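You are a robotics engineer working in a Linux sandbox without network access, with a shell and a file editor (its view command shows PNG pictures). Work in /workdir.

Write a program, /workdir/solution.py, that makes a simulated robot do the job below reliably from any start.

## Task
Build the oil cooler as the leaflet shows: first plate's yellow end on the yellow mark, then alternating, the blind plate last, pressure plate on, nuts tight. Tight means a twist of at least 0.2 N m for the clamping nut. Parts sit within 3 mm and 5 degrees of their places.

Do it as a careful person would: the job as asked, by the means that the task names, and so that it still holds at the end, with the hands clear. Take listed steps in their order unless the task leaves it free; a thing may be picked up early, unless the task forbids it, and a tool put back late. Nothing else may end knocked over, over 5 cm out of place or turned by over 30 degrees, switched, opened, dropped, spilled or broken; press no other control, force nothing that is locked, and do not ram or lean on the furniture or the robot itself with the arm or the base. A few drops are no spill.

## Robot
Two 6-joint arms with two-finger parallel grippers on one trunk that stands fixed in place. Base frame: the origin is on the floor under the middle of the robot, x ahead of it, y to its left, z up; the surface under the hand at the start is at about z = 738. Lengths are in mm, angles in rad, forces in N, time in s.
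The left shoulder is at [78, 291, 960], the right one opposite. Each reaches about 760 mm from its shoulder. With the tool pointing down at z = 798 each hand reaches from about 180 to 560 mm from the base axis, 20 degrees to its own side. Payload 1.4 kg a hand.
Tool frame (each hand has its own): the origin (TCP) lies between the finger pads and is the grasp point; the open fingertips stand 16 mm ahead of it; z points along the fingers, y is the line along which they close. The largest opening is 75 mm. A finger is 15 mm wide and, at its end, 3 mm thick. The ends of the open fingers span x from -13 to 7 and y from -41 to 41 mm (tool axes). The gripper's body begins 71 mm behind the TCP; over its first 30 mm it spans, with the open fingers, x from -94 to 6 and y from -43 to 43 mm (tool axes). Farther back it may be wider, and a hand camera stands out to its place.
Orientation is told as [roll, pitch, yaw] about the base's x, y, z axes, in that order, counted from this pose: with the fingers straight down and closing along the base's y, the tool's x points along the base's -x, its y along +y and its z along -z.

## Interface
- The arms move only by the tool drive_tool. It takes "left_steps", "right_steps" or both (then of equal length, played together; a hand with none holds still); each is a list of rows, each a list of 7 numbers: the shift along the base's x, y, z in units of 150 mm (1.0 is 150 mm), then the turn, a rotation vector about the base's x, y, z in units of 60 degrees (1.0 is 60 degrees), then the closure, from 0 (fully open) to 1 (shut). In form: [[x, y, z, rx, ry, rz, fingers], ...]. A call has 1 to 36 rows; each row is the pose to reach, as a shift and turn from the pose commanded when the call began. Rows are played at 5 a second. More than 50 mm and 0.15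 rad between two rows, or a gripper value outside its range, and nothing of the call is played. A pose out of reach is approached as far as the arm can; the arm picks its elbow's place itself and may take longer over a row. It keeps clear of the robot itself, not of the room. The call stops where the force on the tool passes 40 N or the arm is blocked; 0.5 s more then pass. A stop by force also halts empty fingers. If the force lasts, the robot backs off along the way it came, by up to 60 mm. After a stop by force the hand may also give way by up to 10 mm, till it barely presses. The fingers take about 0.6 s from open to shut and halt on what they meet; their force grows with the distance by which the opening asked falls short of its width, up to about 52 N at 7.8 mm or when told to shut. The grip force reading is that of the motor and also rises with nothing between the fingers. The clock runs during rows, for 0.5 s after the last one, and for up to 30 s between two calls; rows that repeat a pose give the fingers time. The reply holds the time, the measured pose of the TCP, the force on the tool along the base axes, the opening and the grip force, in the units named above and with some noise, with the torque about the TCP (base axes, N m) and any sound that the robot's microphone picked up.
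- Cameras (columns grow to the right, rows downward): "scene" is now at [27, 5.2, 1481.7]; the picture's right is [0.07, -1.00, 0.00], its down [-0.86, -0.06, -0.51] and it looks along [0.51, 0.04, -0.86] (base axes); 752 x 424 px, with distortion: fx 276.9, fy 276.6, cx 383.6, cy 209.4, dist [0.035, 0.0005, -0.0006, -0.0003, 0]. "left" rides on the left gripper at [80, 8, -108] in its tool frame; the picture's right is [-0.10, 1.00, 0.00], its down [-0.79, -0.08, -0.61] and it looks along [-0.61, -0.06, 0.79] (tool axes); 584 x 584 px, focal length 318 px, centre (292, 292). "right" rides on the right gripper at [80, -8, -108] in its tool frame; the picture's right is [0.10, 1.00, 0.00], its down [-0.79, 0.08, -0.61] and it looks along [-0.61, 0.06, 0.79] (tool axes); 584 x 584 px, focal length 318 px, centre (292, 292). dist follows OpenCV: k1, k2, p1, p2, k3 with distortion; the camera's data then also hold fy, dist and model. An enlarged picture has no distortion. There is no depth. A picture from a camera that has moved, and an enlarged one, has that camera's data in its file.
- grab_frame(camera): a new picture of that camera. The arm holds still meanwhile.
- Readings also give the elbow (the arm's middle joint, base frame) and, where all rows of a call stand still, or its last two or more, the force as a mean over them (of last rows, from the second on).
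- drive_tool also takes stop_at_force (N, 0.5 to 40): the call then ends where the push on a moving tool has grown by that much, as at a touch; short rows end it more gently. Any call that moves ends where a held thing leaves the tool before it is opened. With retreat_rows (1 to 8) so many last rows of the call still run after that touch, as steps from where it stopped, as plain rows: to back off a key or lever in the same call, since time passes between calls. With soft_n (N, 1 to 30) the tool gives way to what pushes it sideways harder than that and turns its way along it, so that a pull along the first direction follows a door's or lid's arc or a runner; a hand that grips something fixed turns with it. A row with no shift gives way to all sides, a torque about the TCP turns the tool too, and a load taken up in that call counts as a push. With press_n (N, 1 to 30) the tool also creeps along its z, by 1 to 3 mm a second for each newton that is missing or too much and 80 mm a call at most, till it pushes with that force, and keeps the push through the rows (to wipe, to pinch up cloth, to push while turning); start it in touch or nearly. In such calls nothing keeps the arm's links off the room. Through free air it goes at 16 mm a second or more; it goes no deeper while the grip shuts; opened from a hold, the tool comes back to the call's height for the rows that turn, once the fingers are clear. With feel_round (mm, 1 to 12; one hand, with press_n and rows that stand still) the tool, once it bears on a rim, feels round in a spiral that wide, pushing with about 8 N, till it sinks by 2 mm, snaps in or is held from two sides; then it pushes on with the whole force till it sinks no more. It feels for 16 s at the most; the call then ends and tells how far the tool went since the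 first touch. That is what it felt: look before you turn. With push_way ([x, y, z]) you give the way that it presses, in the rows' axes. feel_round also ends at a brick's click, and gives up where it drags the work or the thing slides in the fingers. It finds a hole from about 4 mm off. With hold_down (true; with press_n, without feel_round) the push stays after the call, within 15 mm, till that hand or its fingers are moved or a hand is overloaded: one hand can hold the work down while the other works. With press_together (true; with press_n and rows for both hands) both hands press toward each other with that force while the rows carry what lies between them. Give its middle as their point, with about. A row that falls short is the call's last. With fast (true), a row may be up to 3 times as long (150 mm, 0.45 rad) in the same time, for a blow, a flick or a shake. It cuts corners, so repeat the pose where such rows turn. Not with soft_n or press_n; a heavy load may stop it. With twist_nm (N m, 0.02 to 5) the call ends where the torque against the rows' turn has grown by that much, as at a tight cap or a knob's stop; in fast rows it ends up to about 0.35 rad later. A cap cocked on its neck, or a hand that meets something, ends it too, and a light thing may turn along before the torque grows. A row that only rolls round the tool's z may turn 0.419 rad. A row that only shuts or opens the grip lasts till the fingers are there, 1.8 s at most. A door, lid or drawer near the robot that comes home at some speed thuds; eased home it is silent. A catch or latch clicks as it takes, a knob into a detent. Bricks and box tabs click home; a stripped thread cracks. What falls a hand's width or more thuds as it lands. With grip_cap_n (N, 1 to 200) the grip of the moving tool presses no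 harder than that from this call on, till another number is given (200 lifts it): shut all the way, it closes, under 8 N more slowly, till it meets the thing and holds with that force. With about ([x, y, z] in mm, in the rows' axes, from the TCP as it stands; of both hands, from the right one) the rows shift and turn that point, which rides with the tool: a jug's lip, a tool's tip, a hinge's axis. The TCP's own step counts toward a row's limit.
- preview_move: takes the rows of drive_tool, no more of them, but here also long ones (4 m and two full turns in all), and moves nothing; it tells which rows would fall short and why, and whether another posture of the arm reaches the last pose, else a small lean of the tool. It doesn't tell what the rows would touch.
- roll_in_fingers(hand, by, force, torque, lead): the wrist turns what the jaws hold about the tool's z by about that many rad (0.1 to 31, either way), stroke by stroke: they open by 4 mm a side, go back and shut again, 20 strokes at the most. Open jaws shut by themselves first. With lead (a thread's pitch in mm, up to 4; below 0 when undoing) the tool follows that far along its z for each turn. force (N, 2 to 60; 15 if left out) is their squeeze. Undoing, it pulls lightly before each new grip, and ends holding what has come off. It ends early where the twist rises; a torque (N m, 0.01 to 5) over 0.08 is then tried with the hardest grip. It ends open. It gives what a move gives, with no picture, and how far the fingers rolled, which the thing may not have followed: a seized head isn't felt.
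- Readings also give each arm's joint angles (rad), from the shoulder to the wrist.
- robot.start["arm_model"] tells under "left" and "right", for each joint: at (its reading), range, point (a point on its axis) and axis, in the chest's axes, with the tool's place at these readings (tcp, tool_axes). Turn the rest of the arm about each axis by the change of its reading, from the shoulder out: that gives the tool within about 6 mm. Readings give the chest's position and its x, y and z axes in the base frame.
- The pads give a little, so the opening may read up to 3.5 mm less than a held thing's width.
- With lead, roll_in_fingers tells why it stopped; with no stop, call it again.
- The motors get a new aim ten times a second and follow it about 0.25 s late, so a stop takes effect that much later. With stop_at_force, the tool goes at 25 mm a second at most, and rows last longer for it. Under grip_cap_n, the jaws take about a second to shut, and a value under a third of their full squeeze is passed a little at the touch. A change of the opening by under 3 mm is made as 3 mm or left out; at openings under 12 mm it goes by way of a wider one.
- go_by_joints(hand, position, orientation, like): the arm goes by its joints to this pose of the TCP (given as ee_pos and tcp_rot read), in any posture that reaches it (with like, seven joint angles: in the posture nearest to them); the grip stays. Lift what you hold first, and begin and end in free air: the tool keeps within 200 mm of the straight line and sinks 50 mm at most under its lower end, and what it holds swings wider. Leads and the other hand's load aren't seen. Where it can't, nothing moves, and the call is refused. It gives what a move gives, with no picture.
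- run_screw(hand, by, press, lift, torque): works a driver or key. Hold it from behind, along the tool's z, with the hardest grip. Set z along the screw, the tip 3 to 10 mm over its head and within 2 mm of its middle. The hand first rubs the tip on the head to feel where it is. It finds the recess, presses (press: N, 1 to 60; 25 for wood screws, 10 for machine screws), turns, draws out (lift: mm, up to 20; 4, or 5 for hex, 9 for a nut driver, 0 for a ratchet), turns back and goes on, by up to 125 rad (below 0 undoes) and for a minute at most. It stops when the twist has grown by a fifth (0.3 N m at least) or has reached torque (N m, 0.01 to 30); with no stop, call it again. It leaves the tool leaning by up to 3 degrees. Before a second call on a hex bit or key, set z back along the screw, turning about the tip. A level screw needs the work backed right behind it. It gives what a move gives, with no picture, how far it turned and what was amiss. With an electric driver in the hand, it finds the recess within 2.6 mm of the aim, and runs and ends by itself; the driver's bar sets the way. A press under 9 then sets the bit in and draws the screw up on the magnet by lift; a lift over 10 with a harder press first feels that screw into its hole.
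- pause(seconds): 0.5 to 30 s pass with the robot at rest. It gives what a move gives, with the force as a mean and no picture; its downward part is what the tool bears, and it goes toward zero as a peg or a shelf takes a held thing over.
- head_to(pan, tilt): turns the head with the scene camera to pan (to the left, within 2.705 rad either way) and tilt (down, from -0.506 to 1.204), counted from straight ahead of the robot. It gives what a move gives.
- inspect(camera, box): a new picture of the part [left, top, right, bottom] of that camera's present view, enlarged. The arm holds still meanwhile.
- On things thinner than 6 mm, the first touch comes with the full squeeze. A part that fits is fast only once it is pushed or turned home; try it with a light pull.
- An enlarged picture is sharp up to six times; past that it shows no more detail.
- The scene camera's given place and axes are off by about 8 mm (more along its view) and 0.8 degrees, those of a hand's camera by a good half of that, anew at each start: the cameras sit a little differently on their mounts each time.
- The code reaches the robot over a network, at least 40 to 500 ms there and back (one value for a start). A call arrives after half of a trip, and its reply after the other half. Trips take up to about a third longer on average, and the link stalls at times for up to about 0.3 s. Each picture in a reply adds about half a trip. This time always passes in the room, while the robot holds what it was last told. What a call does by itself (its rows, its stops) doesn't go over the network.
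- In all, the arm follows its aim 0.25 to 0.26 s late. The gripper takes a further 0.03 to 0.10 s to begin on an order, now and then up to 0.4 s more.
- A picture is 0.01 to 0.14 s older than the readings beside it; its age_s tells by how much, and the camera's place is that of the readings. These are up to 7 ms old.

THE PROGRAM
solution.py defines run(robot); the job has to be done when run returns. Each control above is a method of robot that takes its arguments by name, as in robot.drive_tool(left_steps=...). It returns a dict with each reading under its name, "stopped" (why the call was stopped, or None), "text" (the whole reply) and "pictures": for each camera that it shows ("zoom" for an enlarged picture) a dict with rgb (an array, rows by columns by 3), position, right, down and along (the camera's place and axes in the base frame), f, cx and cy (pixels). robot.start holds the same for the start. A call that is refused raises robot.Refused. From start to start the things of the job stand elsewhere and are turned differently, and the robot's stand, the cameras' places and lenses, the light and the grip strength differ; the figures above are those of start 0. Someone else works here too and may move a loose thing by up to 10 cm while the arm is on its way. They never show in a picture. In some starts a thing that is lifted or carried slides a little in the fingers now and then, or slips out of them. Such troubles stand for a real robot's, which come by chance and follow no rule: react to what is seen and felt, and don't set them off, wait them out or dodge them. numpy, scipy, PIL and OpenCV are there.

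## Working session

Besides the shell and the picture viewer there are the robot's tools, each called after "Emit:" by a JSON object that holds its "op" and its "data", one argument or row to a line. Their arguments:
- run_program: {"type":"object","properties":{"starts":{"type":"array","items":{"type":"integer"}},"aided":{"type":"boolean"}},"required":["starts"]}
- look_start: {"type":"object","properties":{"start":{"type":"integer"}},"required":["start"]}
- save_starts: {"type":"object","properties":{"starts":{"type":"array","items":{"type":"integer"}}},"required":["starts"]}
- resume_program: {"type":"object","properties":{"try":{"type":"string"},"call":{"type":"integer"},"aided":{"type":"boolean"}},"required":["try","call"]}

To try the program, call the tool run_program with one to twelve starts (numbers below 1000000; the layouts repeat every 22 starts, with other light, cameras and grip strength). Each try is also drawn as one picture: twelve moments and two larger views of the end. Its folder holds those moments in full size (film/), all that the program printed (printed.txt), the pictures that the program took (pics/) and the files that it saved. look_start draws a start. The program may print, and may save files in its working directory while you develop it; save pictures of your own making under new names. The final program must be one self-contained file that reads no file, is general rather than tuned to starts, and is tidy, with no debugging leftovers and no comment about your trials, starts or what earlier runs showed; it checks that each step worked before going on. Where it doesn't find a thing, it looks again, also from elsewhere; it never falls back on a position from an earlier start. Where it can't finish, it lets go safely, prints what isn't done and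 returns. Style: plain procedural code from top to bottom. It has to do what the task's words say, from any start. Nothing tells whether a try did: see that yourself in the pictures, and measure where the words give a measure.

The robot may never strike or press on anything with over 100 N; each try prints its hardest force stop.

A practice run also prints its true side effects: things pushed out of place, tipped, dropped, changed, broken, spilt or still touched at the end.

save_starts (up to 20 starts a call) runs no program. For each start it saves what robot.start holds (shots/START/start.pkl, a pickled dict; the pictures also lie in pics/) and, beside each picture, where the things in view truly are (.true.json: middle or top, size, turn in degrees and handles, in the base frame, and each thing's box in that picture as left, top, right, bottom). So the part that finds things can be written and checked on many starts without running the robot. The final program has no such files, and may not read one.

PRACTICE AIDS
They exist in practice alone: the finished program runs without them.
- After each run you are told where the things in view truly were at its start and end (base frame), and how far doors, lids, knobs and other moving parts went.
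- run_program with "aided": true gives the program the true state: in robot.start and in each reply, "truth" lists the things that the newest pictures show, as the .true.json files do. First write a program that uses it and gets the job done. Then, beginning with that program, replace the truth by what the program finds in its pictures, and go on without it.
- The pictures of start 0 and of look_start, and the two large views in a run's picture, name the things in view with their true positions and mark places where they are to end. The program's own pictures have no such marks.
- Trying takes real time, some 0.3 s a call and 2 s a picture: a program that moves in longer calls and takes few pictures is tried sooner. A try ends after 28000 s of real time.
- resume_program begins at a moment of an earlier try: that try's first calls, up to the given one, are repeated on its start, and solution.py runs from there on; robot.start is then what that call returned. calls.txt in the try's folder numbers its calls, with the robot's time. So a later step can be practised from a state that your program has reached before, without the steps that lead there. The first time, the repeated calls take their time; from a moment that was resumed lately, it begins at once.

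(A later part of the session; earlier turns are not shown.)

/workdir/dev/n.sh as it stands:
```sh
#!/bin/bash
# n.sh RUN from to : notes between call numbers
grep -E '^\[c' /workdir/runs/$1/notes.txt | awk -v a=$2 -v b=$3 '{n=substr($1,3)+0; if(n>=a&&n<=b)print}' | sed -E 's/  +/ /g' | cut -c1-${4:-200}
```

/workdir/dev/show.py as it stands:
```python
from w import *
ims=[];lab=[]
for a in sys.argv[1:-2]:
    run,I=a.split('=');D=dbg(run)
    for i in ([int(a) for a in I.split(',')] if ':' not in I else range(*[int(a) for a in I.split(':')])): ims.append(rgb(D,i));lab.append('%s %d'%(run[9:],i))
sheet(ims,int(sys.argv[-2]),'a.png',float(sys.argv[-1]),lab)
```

Emit:
{"op": "run_program", "data": {
  "starts": [45,46,48,51,52,53,54,40,63,56,61,50],
  "aided": true
}}

```text
start 45: the program ran to its end; ended at 1402 s after 828 calls; force stops 0; side effects: none; picture: runs/034_start45/film.png
truly, at the start (base frame, mm): channel plate middle [407.0, 267.0, 760.0], turned -94.0 degrees; channel plate middle [495.0, 260.0, 760.0], turned -94.0 degrees; channel plate middle [583.0, 253.0, 760.0], turned -94.0 degrees; channel plate middle [670.0, 246.0, 760.0], turned -94.0 degrees; channel plate middle [364.0, -229.0, 760.0], turned -91.0 degrees; channel plate middle [452.0, -231.0, 760.0], turned -91.0 degrees; channel plate middle [540.0, -233.0, 760.0], turned -91.0 degrees; channel plate middle [628.0, -235.0, 760.0], turned -91.0 degrees; blind plate middle [652.0, -27.0, 760.0], turned -94.0 degrees; pressure plate middle [403.0, 3.0, 761.0], turned -86.0 degrees; clamping nut middle [429.0, 442.0, 752.0], turned 93.0 degrees; clamping nut middle [613.0, 384.0, 752.0], turned -79.0 degrees; clamping nut middle [425.0, -384.0, 752.0],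 turned -110.0 degrees; clamping nut middle [527.0, -369.0, 752.0], turned -82.0 degrees; plate rest middle [496.0, -232.0, 751.0], turned -91.0 degrees; distance tube middle [459.0, -458.0, 826.0], turned -92.0 degrees
truly, at the end (base frame, mm): channel plate middle [535.0, 18.0, 802.0], turned 88.0 degrees; channel plate middle [535.0, 17.0, 798.0], turned -92.0 degrees; channel plate middle [534.0, 19.0, 814.0], turned -92.0 degrees; channel plate middle [536.0, 19.0, 818.0], turned 88.0 degrees; channel plate middle [536.0, 18.0, 810.0], turned 88.0 degrees; channel plate middle [535.0, 19.0, 806.0], turned -92.0 degrees; channel plate middle [536.0, 19.0, 822.0], turned -92.0 degrees; pressure plate middle [535.0, 19.0, 848.0], turned -92.0 degrees; clamping nut middle [500.0, 72.0, 855.0], turned 83.0 degrees; clamping nut middle [574.0, 69.0, 855.0], turned -109.0 degrees; clamping nut middle [496.0, -32.0, 855.0], turned -28.0 degrees; clamping nut middle [570.0, -35.0, 855.0], turned -83.0 degrees; retaining cap middle [357.0, -600.0, 752.0], turned -92.0 degrees; distance tube middle [455.0, -574.0, 826.0], turned -92.0 degrees; drive shaft middle [457.0, -516.0, 831.0], turned -92.0 degrees; filter candle middle [424.0, -655.0, 816.0], turned -92.0 degrees

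start 46: the program ran to its end; ended at 1102 s after 767 calls; force stops 0; side effects: none; picture: runs/034_start46/film.png
truly, at the start (base frame, mm): channel plate middle [374.0, 325.0, 760.0], turned -88.0 degrees; channel plate middle [462.0, 327.0, 760.0], turned -88.0 degrees; channel plate middle [550.0, 330.0, 760.0], turned -88.0 degrees; channel plate middle [638.0, 332.0, 760.0], turned -88.0 degrees; channel plate middle [393.0, -157.0, 760.0], turned -80.0 degrees; channel plate middle [480.0, -141.0, 760.0], turned -80.0 degrees; channel plate middle [566.0, -125.0, 760.0], turned -80.0 degrees; channel plate middle [653.0, -109.0, 760.0], turned -80.0 degrees; blind plate middle [647.0, 119.0, 760.0], turned -80.0 degrees; pressure plate middle [376.0, 81.0, 761.0], turned -85.0 degrees; clamping nut middle [433.0, 477.0, 752.0], turned 38.0 degrees; clamping nut middle [494.0, 499.0, 752.0], turned -89.0 degrees; clamping nut middle [414.0, -295.0, 752.0], turned -110.0 degrees; clamping nut middle [525.0, -319.0, 752.0], turned -86.0 degrees; distance tube middle [518.0, -377.0, 826.0], turned -85.0 degrees; drive shaft middle [523.0, -435.0, 831.0], turned -85.0 degrees
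truly, at the end (base frame, mm): channel plate middle [532.0, 105.0, 806.0], turned -85.0 degrees; channel plate middle [532.0, 105.0, 802.0], turned 95.0 degrees; channel plate middle [533.0, 105.0, 798.0], turned -85.0 degrees; channel plate middle [532.0, 105.0, 810.0], turned 95.0 degrees; pressure plate middle [532.0, 104.0, 848.0], turned -85.0 degrees; clamping nut middle [574.0, 56.0, 855.0], turned -15.0 degrees; clamping nut middle [565.0, 160.0, 855.0], turned -128.0 degrees; clamping nut middle [491.0, 153.0, 855.0], turned -28.0 degrees; clamping nut middle [500.0, 50.0, 855.0], turned 40.0 degrees; retaining cap middle [435.0, -531.0, 752.0], turned -85.0 degrees; bronze bush middle [440.0, -661.0, 759.0], turned -85.0 degrees; filter candle middle [508.0, -577.0, 816.0], turned -85.0 degrees; distance tube middle [529.0, -493.0, 826.0], turned -85.0 degrees; filter candle middle [513.0, -633.0, 816.0], turned -85.0 degrees; drive shaft middle [523.0, -435.0, 831.0], turned -85.0 degrees; distance tube middle [518.0, -377.0, 826.0], turned -85.0 degrees

start 48: the program ran to its end; ended at 1252 s after 833 calls; force stops 0; side effects: none; picture: runs/034_start48/film.png
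truly, at the start (base frame, mm): channel plate middle [379.0, 280.0, 752.0], turned -94.0 degrees; channel plate middle [467.0, 274.0, 752.0], turned -94.0 degrees; channel plate middle [555.0, 268.0, 752.0], turned -94.0 degrees; channel plate middle [642.0, 262.0, 752.0], turned -94.0 degrees; channel plate middle [371.0, -210.0, 752.0], turned -93.0 degrees; channel plate middle [458.0, -214.0, 752.0], turned -93.0 degrees; channel plate middle [546.0, -219.0, 752.0], turned -93.0 degrees; channel plate middle [634.0, -224.0, 752.0], turned -93.0 degrees; blind plate middle [625.0, 6.0, 752.0], turned -94.0 degrees; pressure plate middle [380.0, 27.0, 753.0], turned -93.0 degrees; clamping nut middle [503.0, 405.0, 744.0], turned -104.0 degrees; clamping nut middle [571.0, 408.0, 744.0], turned -92.0 degrees; clamping nut middle [447.0, -345.0, 744.0], turned -145.0 degrees; clamping nut middle [519.0, -411.0, 744.0], turned -67.0 degrees; plate rest middle [502.0, -217.0, 743.0], turned -93.0 degrees; plate rest middle [511.0, 271.0, 743.0], turned -94.0 degrees
truly, at the end (base frame, mm): channel plate middle [516.0, 21.0, 798.0], turned -93.0 degrees; channel plate middle [517.0, 21.0, 790.0], turned -93.0 degrees; channel plate middle [517.0, 22.0, 794.0], turned 87.0 degrees; channel plate middle [517.0, 20.0, 809.0], turned 87.0 degrees; channel plate middle [517.0, 21.0, 802.0], turned 87.0 degrees; channel plate middle [517.0, 20.0, 805.0], turned -93.0 degrees; channel plate middle [517.0, 22.0, 813.0], turned -92.0 degrees; pressure plate middle [516.0, 21.0, 840.0], turned -93.0 degrees; clamping nut middle [551.0, -33.0, 847.0], turned -151.0 degrees; clamping nut middle [482.0, 75.0, 847.0], turned -164.0 degrees; clamping nut middle [477.0,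 -29.0, 847.0], turned 133.0 degrees; clamping nut middle [556.0, 71.0, 847.0], turned 5.0 degrees; retaining cap middle [332.0, -596.0, 743.0], turned -93.0 degrees; distance tube middle [430.0, -571.0, 818.0], turned -93.0 degrees; filter candle middle [398.0, -651.0, 807.0], turned -93.0 degrees; drive shaft middle [433.0, -513.0, 822.0], turned -93.0 degrees

start 51: the program ran to its end; ended at 1289 s after 769 calls; force stops 0; side effects: none; picture: runs/034_start51/film.png
truly, at the start (base frame, mm): channel plate middle [370.0, 253.0, 747.0], turned -87.0 degrees; channel plate middle [458.0, 258.0, 747.0], turned -87.0 degrees; channel plate middle [546.0, 263.0, 747.0], turned -87.0 degrees; channel plate middle [634.0, 268.0, 747.0], turned -87.0 degrees; channel plate middle [420.0, -246.0, 747.0], turned -86.0 degrees; channel plate middle [507.0, -239.0, 747.0], turned -86.0 degrees; channel plate middle [595.0, -233.0, 747.0], turned -86.0 degrees; channel plate middle [683.0, -226.0, 747.0], turned -86.0 degrees; blind plate middle [658.0, 39.0, 747.0], turned -96.0 degrees; pressure plate middle [405.0, 13.0, 748.0], turned -85.0 degrees; clamping nut middle [343.0, 383.0, 739.0], turned -111.0 degrees; clamping nut middle [511.0, 400.0, 739.0], turned -83.0 degrees; clamping nut middle [410.0, -378.0, 739.0], turned -118.0 degrees; clamping nut middle [465.0, -396.0, 739.0], turned -114.0 degrees; plate rest middle [551.0, -236.0, 738.0], turned -86.0 degrees; plate rest middle [502.0, 261.0, 738.0], turned -87.0 degrees
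truly, at the end (base frame, mm): channel plate middle [536.0, 3.0, 801.0], turned -87.0 degrees; channel plate middle [537.0, 2.0, 793.0], turned -87.0 degrees; channel plate middle [537.0, 2.0, 789.0], turned 93.0 degrees; channel plate middle [538.0, 3.0, 809.0], turned -87.0 degrees; channel plate middle [538.0, 3.0, 797.0], turned 93.0 degrees; channel plate middle [537.0, 3.0, 785.0], turned -87.0 degrees; channel plate middle [538.0, 3.0, 805.0], turned 93.0 degrees; pressure plate middle [537.0, 2.0, 835.0], turned -87.0 degrees; clamping nut middle [497.0, 52.0, 842.0], turned -155.0 degrees; clamping nut middle [571.0, 56.0, 842.0], turned -129.0 degrees; clamping nut middle [577.0, -47.0, 842.0], turned -71.0 degrees; clamping nut middle [503.0, -51.0, 842.0], turned -81.0 degrees; retaining cap middle [418.0, -630.0, 739.0], turned -87.0 degrees; distance tube middle [507.0, -479.0, 813.0], turned -87.0 degrees; drive shaft middle [510.0, -537.0, 818.0], turned -87.0 degrees; distance tube middle [513.0, -595.0, 813.0], turned -87.0 degrees

start 52: the program ran to its end; ended at 1203 s after 793 calls; force stops 0; side effects: none; picture: runs/034_start52/film.png
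truly, at the start (base frame, mm): channel plate middle [339.0, 302.0, 748.0], turned -88.0 degrees; channel plate middle [427.0, 305.0, 748.0], turned -88.0 degrees; channel plate middle [515.0, 307.0, 748.0], turned -88.0 degrees; channel plate middle [603.0, 310.0, 748.0], turned -88.0 degrees; channel plate middle [366.0, -187.0, 748.0], turned -84.0 degrees; channel plate middle [453.0, -178.0, 748.0], turned -84.0 degrees; channel plate middle [541.0, -169.0, 748.0], turned -84.0 degrees; channel plate middle [628.0, -160.0, 748.0], turned -84.0 degrees; blind plate middle [628.0, 98.0, 748.0], turned -93.0 degrees; pressure plate middle [362.0, 48.0, 749.0], turned -89.0 degrees; clamping nut middle [348.0, 459.0, 740.0], turned -64.0 degrees; clamping nut middle [435.0, 443.0, 740.0], turned -65.0 degrees; clamping nut middle [406.0, -324.0, 740.0], turned -59.0 degrees; clamping nut middle [491.0, -331.0, 740.0], turned -123.0 degrees; distance tube middle [477.0, -402.0, 814.0], turned -85.0 degrees; drive shaft middle [482.0, -460.0, 818.0], turned -85.0 degrees
truly, at the end (base frame, mm): channel plate middle [496.0, 79.0, 789.0], turned 95.0 degrees; channel plate middle [496.0, 80.0, 785.0], turned -85.0 degrees; pressure plate middle [496.0, 80.0, 836.0], turned -85.0 degrees; clamping nut middle [529.0, 135.0, 843.0], turned -104.0 degrees; clamping nut middle [537.0, 31.0, 843.0], turned -104.0 degrees; clamping nut middle [463.0, 25.0, 843.0], turned 17.0 degrees; clamping nut middle [455.0, 129.0, 843.0], turned -73.0 degrees; retaining cap middle [392.0, -556.0, 739.0], turned -85.0 degrees; filter candle middle [465.0, -602.0, 803.0], turned -85.0 degrees; distance tube middle [487.0, -518.0, 814.0], turned -85.0 degrees; drive shaft middle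 [482.0, -460.0, 818.0], turned -85.0 degrees; bronze bush middle [397.0, -686.0, 746.0], turned -85.0 degrees; filter candle middle [470.0, -658.0, 803.0], turned -85.0 degrees; distance tube middle [477.0, -402.0, 814.0], turned -85.0 degrees; filter candle middle [521.0, -597.0, 803.0], turned -85.0 degrees; shaft holder middle [482.0, -460.0, 760.0], turned -85.0 degrees

start 53: the program ran to its end; ended at 1408 s after 945 calls; force stops 0; side effects: pc press was dropped, not set down; pc nut was dropped, not set down; picture: runs/034_start53/film.png
truly, at the start (base frame, mm): channel plate middle [368.0, 287.0, 757.0], turned -82.0 degrees; channel plate middle [455.0, 300.0, 757.0], turned -82.0 degrees; channel plate middle [542.0, 313.0, 757.0], turned -82.0 degrees; channel plate middle [629.0, 326.0, 757.0], turned -82.0 degrees; channel plate middle [393.0, -190.0, 757.0], turned -90.0 degrees; channel plate middle [481.0, -189.0, 757.0], turned -90.0 degrees; channel plate middle [569.0, -189.0, 757.0], turned -90.0 degrees; channel plate middle [657.0, -188.0, 757.0], turned -90.0 degrees; blind plate middle [644.0, 70.0, 757.0], turned -73.0 degrees; pressure plate middle [393.0, 43.0, 758.0], turned -89.0 degrees; clamping nut middle [426.0, 425.0, 749.0], turned -91.0 degrees; clamping nut middle [469.0, 455.0, 749.0], turned -89.0 degrees; clamping nut middle [493.0, -326.0, 749.0], turned -66.0 degrees; clamping nut middle [557.0, -348.0, 749.0], turned -70.0 degrees; plate rest middle [525.0, -189.0, 748.0], turned -90.0 degrees; plate rest middle [498.0, 307.0, 748.0], turned -82.0 degrees
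truly, at the end (base frame, mm): channel plate middle [524.0, 67.0, 803.0], turned -86.0 degrees; channel plate middle [525.0, 66.0, 795.0], turned -86.0 degrees; channel plate middle [525.0, 67.0, 799.0], turned 94.0 degrees; channel plate middle [525.0, 66.0, 819.0], turned -86.0 degrees; channel plate middle [525.0, 66.0, 811.0], turned -86.0 degrees; channel plate middle [525.0, 66.0, 807.0], turned 94.0 degrees; channel plate middle [524.0, 66.0, 815.0], turned 94.0 degrees; pressure plate middle [525.0, 66.0, 845.0], turned -85.0 degrees; clamping nut middle [565.0, 17.0, 852.0], turned -115.0 degrees; clamping nut middle [557.0, 121.0, 852.0], turned -142.0 degrees; clamping nut middle [492.0, 12.0, 852.0], turned -118.0 degrees; clamping nut middle [484.0, 115.0, 852.0], turned -20.0 degrees; retaining cap middle [419.0, -569.0, 749.0], turned -86.0 degrees; filter candle middle [492.0, -615.0, 813.0], turned -86.0 degrees; distance tube middle [514.0, -531.0, 823.0], turned -86.0 degrees; bronze bush middle [423.0, -699.0, 756.0], turned -86.0 degrees

start 54: the program ran to its end; ended at 1734 s after 847 calls; force stops 0; side effects: none; picture: runs/034_start54/film.png
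truly, at the start (base frame, mm): channel plate middle [364.0, 341.0, 751.0], turned -83.0 degrees; channel plate middle [451.0, 353.0, 751.0], turned -83.0 degrees; channel plate middle [538.0, 364.0, 751.0], turned -83.0 degrees; channel plate middle [626.0, 375.0, 751.0], turned -83.0 degrees; channel plate middle [380.0, -140.0, 751.0], turned -84.0 degrees; channel plate middle [467.0, -130.0, 751.0], turned -84.0 degrees; channel plate middle [555.0, -120.0, 751.0], turned -84.0 degrees; channel plate middle [642.0, -111.0, 751.0], turned -84.0 degrees; blind plate middle [642.0, 105.0, 751.0], turned -93.0 degrees; pressure plate middle [371.0, 96.0, 752.0], turned -87.0 degrees; clamping nut middle [422.0, 499.0, 743.0], turned -106.0 degrees; clamping nut middle [489.0, 495.0, 743.0], turned -73.0 degrees; clamping nut middle [464.0, -293.0, 743.0], turned -151.0 degrees; clamping nut middle [529.0, -262.0, 743.0], turned -81.0 degrees; drive shaft middle [501.0, -408.0, 822.0], turned -85.0 degrees; distance tube middle [496.0, -351.0, 817.0], turned -85.0 degrees
truly, at the end (base frame, mm): channel plate middle [514.0, 131.0, 797.0], turned -85.0 degrees; channel plate middle [514.0, 130.0, 789.0], turned -86.0 degrees; channel plate middle [514.0, 131.0, 793.0], turned 95.0 degrees; channel plate middle [515.0, 131.0, 801.0], turned 95.0 degrees; channel plate middle [515.0, 132.0, 805.0], turned -85.0 degrees; pressure plate middle [514.0, 131.0, 839.0], turned -85.0 degrees; clamping nut middle [473.0, 180.0, 846.0], turned 13.0 degrees; clamping nut middle [556.0, 83.0, 846.0], turned -130.0 degrees; clamping nut middle [547.0, 186.0, 846.0], turned -108.0 degrees; clamping nut middle [549.0, -351.0, 743.0], turned -68.0 degrees; retaining cap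 middle [412.0, -504.0, 743.0], turned -85.0 degrees; bronze bush middle [416.0, -634.0, 750.0], turned -85.0 degrees; filter candle middle [485.0, -550.0, 807.0], turned -85.0 degrees; filter candle middle [489.0, -606.0, 807.0], turned -85.0 degrees; distance tube middle [506.0, -466.0, 817.0], turned -85.0 degrees; drive shaft middle [501.0, -408.0, 822.0], turned -85.0 degrees
Stopped: the step failed. Not done: nut 4, tightening the nuts.

start 40: the program ran to its end; ended at 1362 s after 953 calls; force stops 0; side effects: none; picture: runs/034_start40/film.png
truly, at the start (base frame, mm): channel plate middle [398.0, 329.0, 763.0], turned -89.0 degrees; channel plate middle [486.0, 331.0, 763.0], turned -89.0 degrees; channel plate middle [574.0, 333.0, 763.0], turned -89.0 degrees; channel plate middle [662.0, 335.0, 763.0], turned -89.0 degrees; channel plate middle [372.0, -127.0, 763.0], turned -99.0 degrees; channel plate middle [459.0, -140.0, 763.0], turned -99.0 degrees; channel plate middle [546.0, -153.0, 763.0], turned -99.0 degrees; channel plate middle [633.0, -166.0, 763.0], turned -99.0 degrees; blind plate middle [657.0, 114.0, 763.0], turned -98.0 degrees; pressure plate middle [411.0, 101.0, 764.0], turned -87.0 degrees; clamping nut middle [383.0, 485.0, 755.0], turned -74.0 degrees; clamping nut middle [516.0, 467.0, 755.0], turned 13.0 degrees; clamping nut middle [385.0, -294.0, 755.0], turned -126.0 degrees; clamping nut middle [533.0, -303.0, 755.0], turned -110.0 degrees; drive shaft middle [458.0, -435.0, 833.0], turned -93.0 degrees; distance tube middle [461.0, -377.0, 829.0], turned -93.0 degrees
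truly, at the end (base frame, mm): channel plate middle [541.0, 98.0, 805.0], turned 87.0 degrees; channel plate middle [541.0, 100.0, 801.0], turned -93.0 degrees; channel plate middle [541.0, 99.0, 813.0], turned 87.0 degrees; channel plate middle [540.0, 99.0, 809.0], turned -93.0 degrees; channel plate middle [541.0, 99.0, 816.0], turned -93.0 degrees; pressure plate middle [541.0, 98.0, 851.0], turned -93.0 degrees; clamping nut middle [581.0, 149.0, 858.0], turned -110.0 degrees; clamping nut middle [576.0, 45.0, 858.0], turned -23.0 degrees; clamping nut middle [507.0, 152.0, 858.0], turned -40.0 degrees; clamping nut middle [477.0, -148.0, 760.0], turned -164.0 degrees; plate rest middle [502.0, -146.0, 754.0], turned -99.0 degrees; distance tube middle [461.0, -377.0, 829.0], turned -93.0 degrees; shaft holder middle [458.0, -435.0, 775.0], turned -93.0 degrees; drive shaft middle [458.0, -435.0, 833.0], turned -93.0 degrees; plate rest middle [657.0, 114.0, 754.0], turned -97.0 degrees; distance tube middle [455.0, -493.0, 829.0], turned -93.0 degrees
Stopped: the right arm was stopped: the pose was not reached. Not done: nut 4, tightening the nuts.
The hands could not be taken away: the right arm was stopped: the pose was not reached.

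start 63: the program ran to its end; ended at 1220 s after 775 calls; force stops 0; side effects: none; picture: runs/034_start63/film.png
truly, at the start (base frame, mm): channel plate middle [410.0, 390.0, 761.0], turned -100.0 degrees; channel plate middle [497.0, 375.0, 761.0], turned -100.0 degrees; channel plate middle [584.0, 360.0, 761.0], turned -100.0 degrees; channel plate middle [671.0, 346.0, 761.0], turned -100.0 degrees; channel plate middle [338.0, -91.0, 761.0], turned -98.0 degrees; channel plate middle [425.0, -103.0, 761.0], turned -98.0 degrees; channel plate middle [513.0, -115.0, 761.0], turned -98.0 degrees; channel plate middle [600.0, -126.0, 761.0], turned -98.0 degrees; blind plate middle [646.0, 139.0, 761.0], turned -96.0 degrees; pressure plate middle [387.0, 136.0, 762.0], turned -102.0 degrees; clamping nut middle [535.0, 505.0, 753.0], turned -28.0 degrees; clamping nut middle [636.0, 490.0, 753.0], turned -84.0 degrees; clamping nut middle [346.0, -263.0, 753.0], turned -65.0 degrees; clamping nut middle [522.0, -263.0, 753.0], turned -109.0 degrees; distance tube middle [404.0, -478.0, 827.0], turned -96.0 degrees; drive shaft middle [410.0, -420.0, 831.0], turned -96.0 degrees
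truly, at the end (base frame, mm): channel plate middle [526.0, 108.0, 810.0], turned 84.0 degrees; channel plate middle [524.0, 107.0, 803.0], turned 84.0 degrees; channel plate middle [526.0, 108.0, 814.0], turned -96.0 degrees; channel plate middle [525.0, 106.0, 799.0], turned -96.0 degrees; channel plate middle [525.0, 106.0, 806.0], turned -96.0 degrees; channel plate middle [526.0, 107.0, 818.0], turned 84.0 degrees; channel plate middle [526.0, 106.0, 822.0], turned -96.0 degrees; pressure plate middle [525.0, 106.0, 849.0], turned -96.0 degrees; clamping nut middle [556.0, 52.0, 856.0], turned -65.0 degrees; clamping nut middle [568.0, 155.0, 856.0], turned -122.0 degrees; clamping nut middle [494.0, 163.0, 856.0], turned -27.0 degrees; clamping nut middle [483.0, 60.0, 856.0], turned 147.0 degrees; filter candle middle [367.0, -556.0, 816.0], turned -96.0 degrees; filter candle middle [361.0, -612.0, 816.0], turned -96.0 degrees; bronze bush middle [284.0, -626.0, 759.0], turned -96.0 degrees; retaining cap middle [304.0, -497.0, 752.0], turned -96.0 degrees

start 56: the program ran to its end; ended at 1248 s after 926 calls; force stops 0; side effects: none; picture: runs/034_start56/film.png
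truly, at the start (base frame, mm): channel plate middle [351.0, 294.0, 754.0], turned -86.0 degrees; channel plate middle [439.0, 300.0, 754.0], turned -86.0 degrees; channel plate middle [527.0, 306.0, 754.0], turned -86.0 degrees; channel plate middle [615.0, 312.0, 754.0], turned -86.0 degrees; channel plate middle [390.0, -173.0, 754.0], turned -94.0 degrees; channel plate middle [478.0, -180.0, 754.0], turned -94.0 degrees; channel plate middle [566.0, -187.0, 754.0], turned -94.0 degrees; channel plate middle [653.0, -193.0, 754.0], turned -94.0 degrees; blind plate middle [644.0, 65.0, 754.0], turned -82.0 degrees; pressure plate middle [377.0, 53.0, 755.0], turned -91.0 degrees; clamping nut middle [445.0, 446.0, 746.0], turned 69.0 degrees; clamping nut middle [546.0, 462.0, 746.0], turned -102.0 degrees; clamping nut middle [412.0, -314.0, 746.0], turned 178.0 degrees; clamping nut middle [682.0, -325.0, 746.0], turned -97.0 degrees; distance tube middle [481.0, -414.0, 820.0], turned -88.0 degrees; drive shaft middle [483.0, -472.0, 824.0], turned -88.0 degrees
truly, at the end (base frame, mm): channel plate middle [526.0, 68.0, 799.0], turned -88.0 degrees; channel plate middle [525.0, 67.0, 795.0], turned 92.0 degrees; channel plate middle [525.0, 68.0, 792.0], turned -88.0 degrees; channel plate middle [526.0, 67.0, 815.0], turned -88.0 degrees; channel plate middle [526.0, 66.0, 803.0], turned 92.0 degrees; channel plate middle [525.0, 66.0, 807.0], turned -88.0 degrees; channel plate middle [526.0, 68.0, 811.0], turned 92.0 degrees; pressure plate middle [525.0, 66.0, 842.0], turned -88.0 degrees; clamping nut middle [563.0, 16.0, 849.0], turned 71.0 degrees; clamping nut middle [561.0, 120.0, 849.0], turned -130.0 degrees; clamping nut middle [489.0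, 14.0, 849.0], turned 79.0 degrees; clamping nut middle [487.0, 118.0, 849.0], turned -51.0 degrees; retaining cap middle [389.0, -562.0, 745.0], turned -88.0 degrees; filter candle middle [459.0, -612.0, 809.0], turned -88.0 degrees; distance tube middle [485.0, -530.0, 820.0], turned -88.0 degrees; drive shaft middle [483.0, -472.0, 824.0], turned -88.0 degrees

start 61: the program ran to its end; ended at 1222 s after 748 calls; force stops 0; side effects: none; picture: runs/034_start61/film.png
truly, at the start (base frame, mm): channel plate middle [335.0, 388.0, 749.0], turned -84.0 degrees; channel plate middle [423.0, 397.0, 749.0], turned -84.0 degrees; channel plate middle [510.0, 405.0, 749.0], turned -84.0 degrees; channel plate middle [598.0, 414.0, 749.0], turned -84.0 degrees; channel plate middle [350.0, -112.0, 749.0], turned -86.0 degrees; channel plate middle [438.0, -105.0, 749.0], turned -86.0 degrees; channel plate middle [525.0, -98.0, 749.0], turned -86.0 degrees; channel plate middle [613.0, -92.0, 749.0], turned -86.0 degrees; blind plate middle [619.0, 157.0, 749.0], turned -95.0 degrees; pressure plate middle [371.0, 125.0, 750.0], turned -90.0 degrees; clamping nut middle [345.0, 522.0, 741.0], turned 98.0 degrees; clamping nut middle [448.0, 542.0, 741.0], turned -54.0 degrees; clamping nut middle [396.0, -263.0, 741.0], turned -57.0 degrees; clamping nut middle [456.0, -249.0, 741.0], turned -87.0 degrees; plate rest middle [481.0, -102.0, 740.0], turned -86.0 degrees; plate rest middle [466.0, 401.0, 740.0], turned -84.0 degrees
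truly, at the end (base frame, mm): channel plate middle [505.0, 154.0, 799.0], turned 92.0 degrees; channel plate middle [504.0, 153.0, 791.0], turned 92.0 degrees; channel plate middle [504.0, 152.0, 787.0], turned -88.0 degrees; channel plate middle [505.0, 153.0, 807.0], turned 92.0 degrees; channel plate middle [505.0, 153.0, 803.0], turned -88.0 degrees; channel plate middle [505.0, 152.0, 795.0], turned -88.0 degrees; channel plate middle [505.0, 154.0, 811.0], turned -88.0 degrees; pressure plate middle [504.0, 153.0, 837.0], turned -88.0 degrees; clamping nut middle [540.0, 206.0, 844.0], turned 54.0 degrees; clamping nut middle [543.0, 102.0, 844.0], turned -111.0 degrees; clamping nut middle [466.0, 204.0, 844.0], turned -9.0 degrees; clamping nut middle [469.0, 100.0, 844.0], turned -33.0 degrees; bronze bush middle [368.0, -606.0, 748.0], turned -88.0 degrees; filter candle middle [440.0, -526.0, 805.0], turned -88.0 degrees; retaining cap middle [370.0, -476.0, 741.0], turned -88.0 degrees; filter candle middle [442.0, -582.0, 805.0], turned -88.0 degrees

start 50: the program ran to its end; ended at 910 s after 628 calls; force stops 0; side effects: none; picture: runs/034_start50/film.png
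truly, at the start (base frame, mm): channel plate middle [356.0, 295.0, 756.0], turned -87.0 degrees; channel plate middle [444.0, 300.0, 756.0], turned -87.0 degrees; channel plate middle [532.0, 304.0, 756.0], turned -87.0 degrees; channel plate middle [620.0, 309.0, 756.0], turned -87.0 degrees; channel plate middle [388.0, -201.0, 756.0], turned -82.0 degrees; channel plate middle [475.0, -189.0, 756.0], turned -82.0 degrees; channel plate middle [562.0, -178.0, 756.0], turned -82.0 degrees; channel plate middle [649.0, -166.0, 756.0], turned -82.0 degrees; blind plate middle [647.0, 70.0, 756.0], turned -96.0 degrees; pressure plate middle [381.0, 42.0, 757.0], turned -86.0 degrees; clamping nut middle [409.0, 437.0, 748.0], turned -80.0 degrees; clamping nut middle [525.0, 436.0, 748.0], turned -77.0 degrees; clamping nut middle [491.0, -353.0, 748.0], turned -70.0 degrees; clamping nut middle [631.0, -357.0, 748.0], turned -163.0 degrees; distance tube middle [489.0, -435.0, 823.0], turned -88.0 degrees; drive shaft middle [491.0, -493.0, 827.0], turned -88.0 degrees
truly, at the end (base frame, mm): channel plate middle [531.0, 46.0, 802.0], turned -88.0 degrees; channel plate middle [533.0, 46.0, 798.0], turned 92.0 degrees; channel plate middle [531.0, 46.0, 794.0], turned -88.0 degrees; channel plate middle [533.0, 46.0, 818.0], turned -88.0 degrees; channel plate middle [532.0, 46.0, 814.0], turned 92.0 degrees; channel plate middle [531.0, 45.0, 806.0], turned 92.0 degrees; channel plate middle [532.0, 45.0, 810.0], turned -88.0 degrees; channel plate middle [532.0, 46.0, 822.0], turned 91.0 degrees; blind plate middle [635.0, 44.0, 756.0], turned -96.0 degrees; pressure plate middle [381.0, 42.0, 757.0], turned -86.0 degrees; clamping nut middle [409.0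, 437.0, 748.0], turned -80.0 degrees; clamping nut middle [525.0, 436.0, 748.0], turned -77.0 degrees; clamping nut middle [491.0, -353.0, 748.0], turned -70.0 degrees; clamping nut middle [631.0, -357.0, 748.0], turned -163.0 degrees; retaining cap middle [397.0, -584.0, 748.0], turned -88.0 degrees; distance tube middle [493.0, -551.0, 823.0], turned -88.0 degrees
Stopped: the step failed. Not done: the blind plate, the pressure plate, nut 1, nut 2, nut 3, nut 4, tightening the nuts.
```

```bash
cd /workdir/dev; cat > tb.py <<'E'
import re,glob,sys
for d in sorted(sum([glob.glob('/workdir/runs/%s*'%r) for r in sys.argv[1:]],[])):
    N=open(d+'/notes.txt').read();out=[]
    for c,t in re.findall(r'\[(c\d+ p\d+) \d+s\] TROUBLE ([^(\n]*)',N):
        out.append('F'+t.split()[-1][0] if 'FORCED' in t else '<%s %s>'%(c,t.replace('the ','')[:42].strip()))
    print(d[18:],'high',N.count('low way False'),' '.join(out),'ERROR' if 'Traceback' in N else '')
E
python tb.py 034
```

```text
start40 high 2 <c99 p51 left arm was stopped: stopped in row 5> Fp <c271 p119 left arm was stopped: stopped in row 3> <c372 p154 plate does not lie where this hand can tak> Fc Fn Fn <c675 p264 nut is not where it was> Fn <c780 p307 nut does not lie where this hand can take> <c796 p318 nut does not lie where this hand can take> <c812 p329 nut does not lie where this hand can take> Fn <c946 p392 right arm was stopped: pose was not reache> 
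start45 high 2 Fp Fp Fp Fp Fc <c535 p215 nut is not where it was> Fn Fn Fn Fn 
start46 high 3 Fp Fp Fc Fn Fn Fn Fn 
start48 high 4 Fp Fp Fc Fn Fn Fn Fn 
start50 high 0 Fp Fp Fp <c491 p182 fingers did not close on plate> <c537 p194 fingers did not close on plate> <c562 p204 plate has left fingers> <c586 p217 plate does not lie where this hand can tak> <c608 p229 no plate was found that a hand can get at> 
start51 high 1 Fp Fp <c391 p139 no plate was found that a hand can get at> <c410 p151 no plate was found that a hand can get at> <c429 p163 no plate was found that a hand can get at> Fc Fn Fn Fn Fn 
start52 high 2 Fp Fp Fp Fp Fc Fn Fn Fn Fn 
start53 high 3 <c74 p42 plate is not seen in fingers> Fp <c236 p108 right arm was stopped: stopped in row 3> <c298 p134 left arm was stopped: stopped in row 4> Fc Fn <c642 p241 left arm was stopped: stopped in row 5> Fn Fn <c782 p300 right arm was stopped: stopped in row 7> Fn 
start54 high 6 Fp Fp Fn Fn <c565 p211 nut is not where it was> Fn <c740 p299 no nut was found that a hand can get at> <c761 p313 no nut was found that a hand can get at> <c782 p327 no nut was found that a hand can get at> <c803 p341 no nut was found that a hand can get at> <c824 p355 no nut was found that a hand can get at> 
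start56 high 5 Fp Fp Fp Fp Fc Fn Fn Fn Fn 
start61 high 0 Fp Fp Fp Fn Fn Fn Fn 
start63 high 2 Fp Fc Fn Fn Fn Fn 
```

```bash
cd /workdir/dev && ./n.sh 034_start50 440 610 175 | grep -v -E "sighting|TRUE|\] base" | head -70
```

```text
[c441 p172 936s] lying plate [ 1.42 3.96 0.96 -0.03 0.01 -5.1 ] 0.94
[c446 p173 939s] lying plate [ 0.94 0.45 0.26 0.02 -0.05 0.12] 0.94
[c448 p174 941s] lying plate [ 0.09 -0.43 0.11 -0.01 -0. 0.03] 0.94
[c449 p175 942s] lying plate [ 0.02 -0.01 -0.23 0. -0. 0.02] 0.94
[c456 p175 948s] down [0.74 5.74 1.04] -9.66
[c463 p176 952s] lying plate [-0.5 1.09 -0.58 -0.02 -0.03 -0.75] 0.94
[c464 p177 953s] lying plate [-0.03 -0.25 0.23 -0.04 -0.01 -0.01] 0.94
[c465 p178 954s] lying plate [ 0. 0.31 -0.47 0.02 -0.01 -0.01] 0.94
[c466 p179 955s] lying plate [ 0. 0.02 -0.01 0.01 0. -0. ] 0.94
[c477 p179 964s] down [1.57 8.8 1.76] -10.19
[c480 p180 966s] lying plate [-2.28 -7.01 1.57 -0.04 -0.1 6.32] 0.93
[c484 p181 968s] lying plate [-3.2 -1.07 0.84 -0.1 0.06 -0.24] 0.93
[c486 p182 969s] lying plate [ 1.42 1.46 -2.14 0.08 0.02 0.08] 0.93
[c490 p182 973s] down [1.69 2.45 0.61] -1.79
[c491 p182 974s] shut 0.00 22.69
[c491 p182 974s] TROUBLE the fingers did not close on the plate
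[c502 p189 999s] SURVEY ((plate, (([650.66 34.62 768.88 -0.12 0.06 73.14], True))), (cover, (([376.27 32.28 761.93 -0.19 0.06 92.18], False))), (nut, (([534.32 421.77 769.17 -
[c503 p190 1001s] SEATED? [ 0.96 -0.06 0.04 0.77 0.31 -0.22] 0.16 0.86 (((532.00, 46.00, 822.00), 91.00, 0))
[c503 p190 1001s] PLAN plate [ 0. 0. 34.] [650.66 34.62 768.88 -0.12 0.06 73.14] left [ 88.43 20.95 3.29 -156.73 18.49 -172.24] [536.38 289.35 770.23 0. 0. 90.97]
[c505 p191 1006s] lying plate [-0.72 -2.56 0.73 0.04 -0.2 0.08] 0.94
[c508 p192 1008s] lying plate [-0.15 -0.58 1.3 -0.03 -0.17 0.06] 0.93
[c519 p192 1019s] down [3.54 4.59 0.72] -3.07
[c522 p193 1021s] lying plate [-0.93 5.12 0.06 -0.09 -0.03 2.65] 0.94
[c531 p194 1026s] lying plate [-0.2 -0.09 -0.22 -0.04 -0.02 -0.07] 0.92
[c536 p194 1029s] down [1.06 2.99 0.1 ] 4.15
[c537 p194 1030s] shut 3.00 21.88
[c537 p194 1030s] TROUBLE the fingers did not close on the plate
[c548 p201 1065s] SURVEY ((plate, (([638.43 31.07 772.47 -0.01 0.04 67.78], True))), (cover, (([376.22 32.27 762.05 -0.16 0.06 92.17], False))), (nut, (([534.31 421.77 769.18 
[c549 p202 1068s] SEATED? [ 0.78 -0.59 0.15 -0.42 1.59 -1.18] 0.17 0.85 (((532.00, 46.00, 822.00), 91.00, 0))
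[c549 p202 1068s] PLAN plate [ 0. 0. 34.] [638.43 31.07 772.47 -0.01 0.04 67.78] left [ 88.43 20.95 3.29 -156.73 18.49 -172.24] [536.38 289.35 770.23 0. 0. 90.97]
[c551 p203 1073s] lying plate [ 0.71 -5.34 -2.39 -0.01 -0.18 0.04] 0.96
[c555 p204 1075s] lying plate [-0.9 -0.95 1.21 -0.01 -0.15 0.01] 0.92
[c560 p204 1078s] down [1.92 2.21 0.49] -0.85
[c561 p204 1080s] shut 21.70 21.88
[c562 p204 1082s] TROUBLE the plate has left the fingers
[c583 p215 1184s] SURVEY ((plate, (([625.71 27.93 766.49 0.07 -0.12 82.18], True))), (cover, (([376.26 32.28 761.94 -0.18 0.05 92.18], False))), (nut, (([534.16 421.65 769.38 
[c584 p216 1188s] SEATED? [ 0.82 -0.14 0.42 -0.07 0.75 -1.23] 0.23 0.85 (((532.00, 46.00, 822.00), 91.00, 0))
[c584 p216 1189s] PLAN plate [ 0. 0. 34.] [625.71 27.93 766.49 0.07 -0.12 82.18] right [-98.72 -16.09 1.92 170.78 -29.68 4.59] [ 374.8 -210.4 770.23 0. 0. 95.82]
[c586 p217 1193s] lying plate [ -3.48 -15.88 -1.16 0.05 0.32 -0.31] 0.96
[c586 p217 1193s] TROUBLE the plate does not lie where this hand can take it
[c607 p228 1317s] SURVEY ((plate, (([625.62 27.67 766.52 0.09 -0.12 82.2 ], True), ([636.66 20.85 774.49 0. 0. 82.2 ], True))), (cover, (([376.24 32.3 761.98 -0.17 0.06 92.19]
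[c608 p229 1322s] SEATED? [ 0.72 -0.49 -0.36 0.3 0.26 -1.14] 0.21 0.85 (((532.00, 46.00, 822.00), 91.00, 0))
[c608 p229 1331s] TROUBLE no plate was found that a hand can get at
```

```bash
cd /workdir/dev && python show.py 034_start50=179,181,182,194,204,205 3 0.75
```

```text
(no output)
```

View /workdir/dev/a.png

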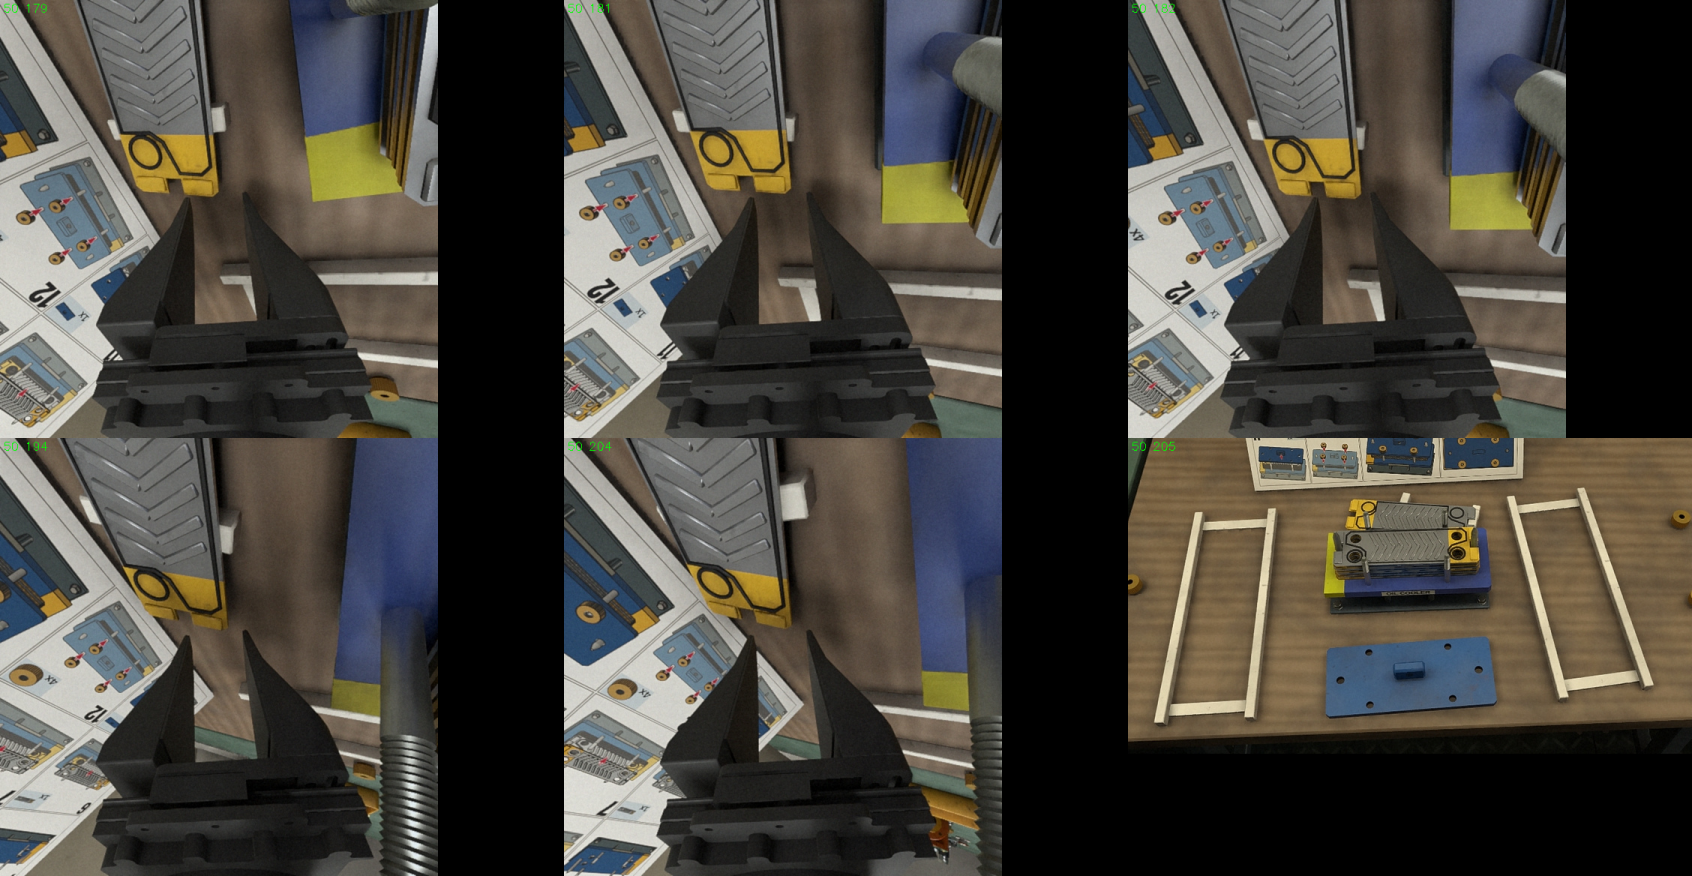

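```bash
cd /workdir/dev && ./n.sh 034_start54 555 570 200 | grep -v -E "sighting|\] base"; ./n.sh 034_start54 571 790 330 | grep -E "SURVEY" | sed 's/(plate, ()), (cover, ()), //' | tail -3; echo; ./n.sh 034_start51 365 470 250 | grep -E "SURVEY|PLAN|TROUBLE|lying|down"; echo;  ./n.sh 034_start40 770 950 200 | grep -E "PLAN|TROUBLE|lying|down|shut"; ./n.sh 034_start45 525 536 200 | grep -E "PLAN|TROUBLE|lying|down"; python show.py 034_start54=211,302,305,306 034_start51=140 034_start40=307,308,392 4 0.6
```

```text
[c561 p209 1258s] SURVEY ((plate, ()), (cover, ()), (nut, (([ 468.44 -291.48 753.64 0.27 -0.01 0.01], False), ([452.07 519.62 739.09 179.9 0.03 179.98], False), ([ 530.88 -258.8 755.94 -0.03 0.12 -6.6
[c561 p209 1258s] TRUE (((459.00, 519.00, 743.00), -30.00, 180), ((556.00, 83.00, 846.00), -130.00, 0), ((464.00, -293.00, 743.00), -151.00, 0), ((529.00, -262.00, 743.00), -81.00, 0)) ()
[c561 p209 1279s] PLAN nut [ 52. -37. 60.] [ 530.88 -258.8 755.94 -0.03 0.12 -6.68] right [ -2.14 -0.57 3.14 -180. 15. -165. ] [ 424.39 -133.18 754.54 0. 0. 0. ]
[c563 p210 1284s] lying nut [-6.67 -2.74 -6.36 -0.19 0.26 -0.01] 0.78
[c565 p211 1287s] lying nut False 0.60
[c565 p211 1287s] TROUBLE the nut is not where it was
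[c715 p289 1910s] SURVEY ((nut, (([405.35 349.71 756.02 0.37 0.74 98.66], False), ([ 551.52 -347.42 756.16 0.12 0.44 -96.16], False)))) ((52.00, -37.00), (-52.00, -37.00))
[c761 p313 2033s] SURVEY ((nut, (([ 551.2 -347.24 756.69 0.43 -0.2 96.77], False)))) ((52.00, 37.00), (52.00, -37.00), (-52.00, -37.00))
[c782 p327 2107s] SURVEY ((nut, (([ 552.05 -347.77 755.47 0.29 -0.06 -76.65], False)))) ((52.00, 37.00), (52.00, -37.00), (-52.00, -37.00))

[c368 p129 795s] down [2.27 3.14 0.38] 4.88
[c370 p130 797s] lying plate [ 0.07 0.08 0.82 -0.01 -0.02 0.54] 0.94
[c373 p130 799s] down [0.84 1.48 0.14] 6.14
[c379 p131 807s] TROUBLE FORCED DROP plate
[c390 p138 832s] SURVEY ((plate, (([652.58 32.25 750.06 -0.09 0. 73.52], True))), (cover, (([401.91 9.1 742.43 -0.16 0. 94.55], False))), (nut, (([ 401.56 -381.83 750.02 0.12 0.04 0. ], False), ([346.88 380.2 749.83 -0.19 0.07 -0. ], False), ([ 456.3
[c391 p139 835s] TROUBLE no plate was found that a hand can get at
[c409 p150 896s] SURVEY ((plate, (([652.14 31.21 751.01 -0.02 -0.1 73.46], True))), (cover, (([401.91 9.11 742.42 -0.17 0.03 94.54], False))), (nut, (([ 401.56 -381.85 750.02 0.07 0.05 0. ], False), ([346.97 380.33 749.6 -0.1 0.1 -0. ], False), ([514
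[c410 p151 898s] TROUBLE no plate was found that a hand can get at
[c428 p162 949s] SURVEY ((plate, (([652.3 30.98 751.56 -0.01 -0.07 73.45], True))), (cover, (([401.93 9.11 742.37 -0.18 0.03 94.53], False))), (nut, (([346.89 380.19 749.82 -0.19 0.1 -0. ], False), ([ 401.57 -381.86 749.99 0.09 0.07 0. ], False), ([5
[c429 p163 952s] TROUBLE no plate was found that a hand can get at
[c447 p174 1002s] SURVEY ((plate, (([652.47 33.74 751.15 -0.07 0.05 73.72], True))), (cover, (([401.89 9.11 742.44 -0.15 0.03 94.54], False))), (nut, (([ 401.6 -381.91 749.91 0.07 0.1 0. ], False), ([346.91 380.23 749.77 -0.16 0.08 -0. ], False), ([ 
[c448 p175 1005s] PLAN plate [ 0. 0. 34.] [652.47 33.74 751.15 -0.07 0.05 73.72] left [ 90.55 20.8 2.92 -157.69 9.27 -176.22] [546.93 257.03 750.85 0. 0. 92.48]
[c450 p176 1011s] lying plate [-1.98 -0.37 -1.71 0.04 -0.22 -0.23] 0.94
[c452 p177 1013s] lying plate [ 0.47 -0.24 0.03 -0.02 -0.13 0.11] 0.92
[c458 p177 1017s] down [0.94 2.72 0.25] -0.28
[c467 p179 1034s] PLAN plate [ 0. 0. 34.] [546.93 257.03 750.85 0. 0. 92.48] left [ 5.48 -0. 6.06 180. 31. -0. ] 

[c778 p306 1508s] PLAN nut [-52. 37. 60.] [ 555.17 -335.28 759.82 179.98 -0.22 180. ] right [ 6.18 0. -14.3 0.03 -42.22 -0.03] [ 490.37 -152.14 772.64 179.98 -72.22 104.99]
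[c780 p307 1512s] lying nut [-11.77 -11.72 5.92 0.32 0.38 0. ] 0.89
[c780 p307 1512s] TROUBLE the nut does not lie where this hand can take it
[c794 p317 1606s] PLAN nut [-52. 37. 60.] [ 555.27 -335.38 759.68 -179.99 -0.2 180. ] right [ 6.18 -0. -14.3 -0.02 -42.2 0.01] [ 490.36 -152.14 772.64 -179.98 -72.2 104.99]
[c796 p318 1610s] lying nut [-11.79 -11. 5.44 0.21 0.49 -0. ] 0.89
[c796 p318 1610s] TROUBLE the nut does not lie where this hand can take it
[c810 p328 1689s] PLAN nut [-52. 37. 60.] [ 555.15 -335.26 759.85 179.98 -0.23 179.99] right [ 6.18 0. -14.3 0.03 -42.23 -0.02] [ 490.37 -152.14 772.64 180. -72.23 104.98]
[c812 p329 1693s] lying nut [-11.98 -11.04 5.56 0.34 0.38 -0.01] 0.89
[c812 p329 1693s] TROUBLE the nut does not lie where this hand can take it
[c836 p343 1797s] PLAN nut [-52. 37. 60.] [ 555.12 -335.23 759.89 179.93 -0.21 180. ] right [ 5.97 1.6 -14.3 0.02 -42.22 14.98] [ 490.37 -152.14 772.64 141.09 -66.89 146.25]
[c838 p344 1801s] lying nut [-12.14 -9.67 5.45 0.27 0.51 0.03] 0.90
[c840 p345 1803s] lying nut [-0.85 -0.76 2.1 0.06 0.2 0.01] 0.78
[c843 p345 1805s] down [0.84 1.1 0.2 ] 150.13
[c844 p345 1806s] shut 24.90 26
[c848 p345 1809s] TROUBLE FORCED DROP nut
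[c872 p359 1890s] PLAN nut [-52. 37. 60.] [ 558.07 -343.21 759.88 179.95 -0.19 180. ] right [ 3.1 -5.32 -14.32 0.25 -42.05 -60.17] [ 490.38 -152.14 772.63 -110.52 -28.46 24.91]
[c874 p360 1894s] lying nut [ -9.95 -11.38 4.91 0.44 0.48 -0.02] 0.88
[c876 p361 1896s] lying nut [-1.05 -2.06 0.38 0.32 0.18 0.02] 0.84
[c879 p362 1897s] lying nut [ 0.01 -0.09 -1.78 0.09 0.05 0.02] 0.84
[c881 p362 1899s] down [0.52 0.42 0.43] 59.58
[c882 p362 1900s] shut 24.10 26
[c914 p387 2032s] PLAN nut [-52. 37. 60.] [ 478.81 -146.51 772.8 90.81 85.07 -167.09] right [ -8.3 0.72 0.14 180. -48.07 -4.93] [ 491.36 -155.87 778.36 1.61 18. 110.19]
[c916 p388 2036s] lying nut [ 2.11 -5.74 2.82 -0.29 1.26 2.66] 0.90
[c918 p389 2037s] lying nut [ 0.65 -2.22 -0.69 0.62 0.24 8.49] 0.89
[c927 p390 2043s] lying nut [-1.61 0.27 -4.33 -0.23 0.2 6.11] 0.83
[c936 p391 2048s] lying nut [ 0.72 0.93 -0.4 -0.53 0.49 0.18] 0.84
[c945 p392 2054s] lying nut [ 0.08 0.61 0.21 -0.51 -0.16 -1.4 ] 0.88
[c946 p392 2055s] TROUBLE the right arm was stopped: the pose was not reached
[c529 p212 1248s] PLAN nut [-52. -37. 60.] [ 529.57 -370.85 761.6 0.07 0.18 -0. ] right [ -5.84 1.57 1.76 180. 34. 165. ] 
[c535 p215 1263s] lying nut False 0.60
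[c535 p215 1263s] TROUBLE the nut is not where it was
```

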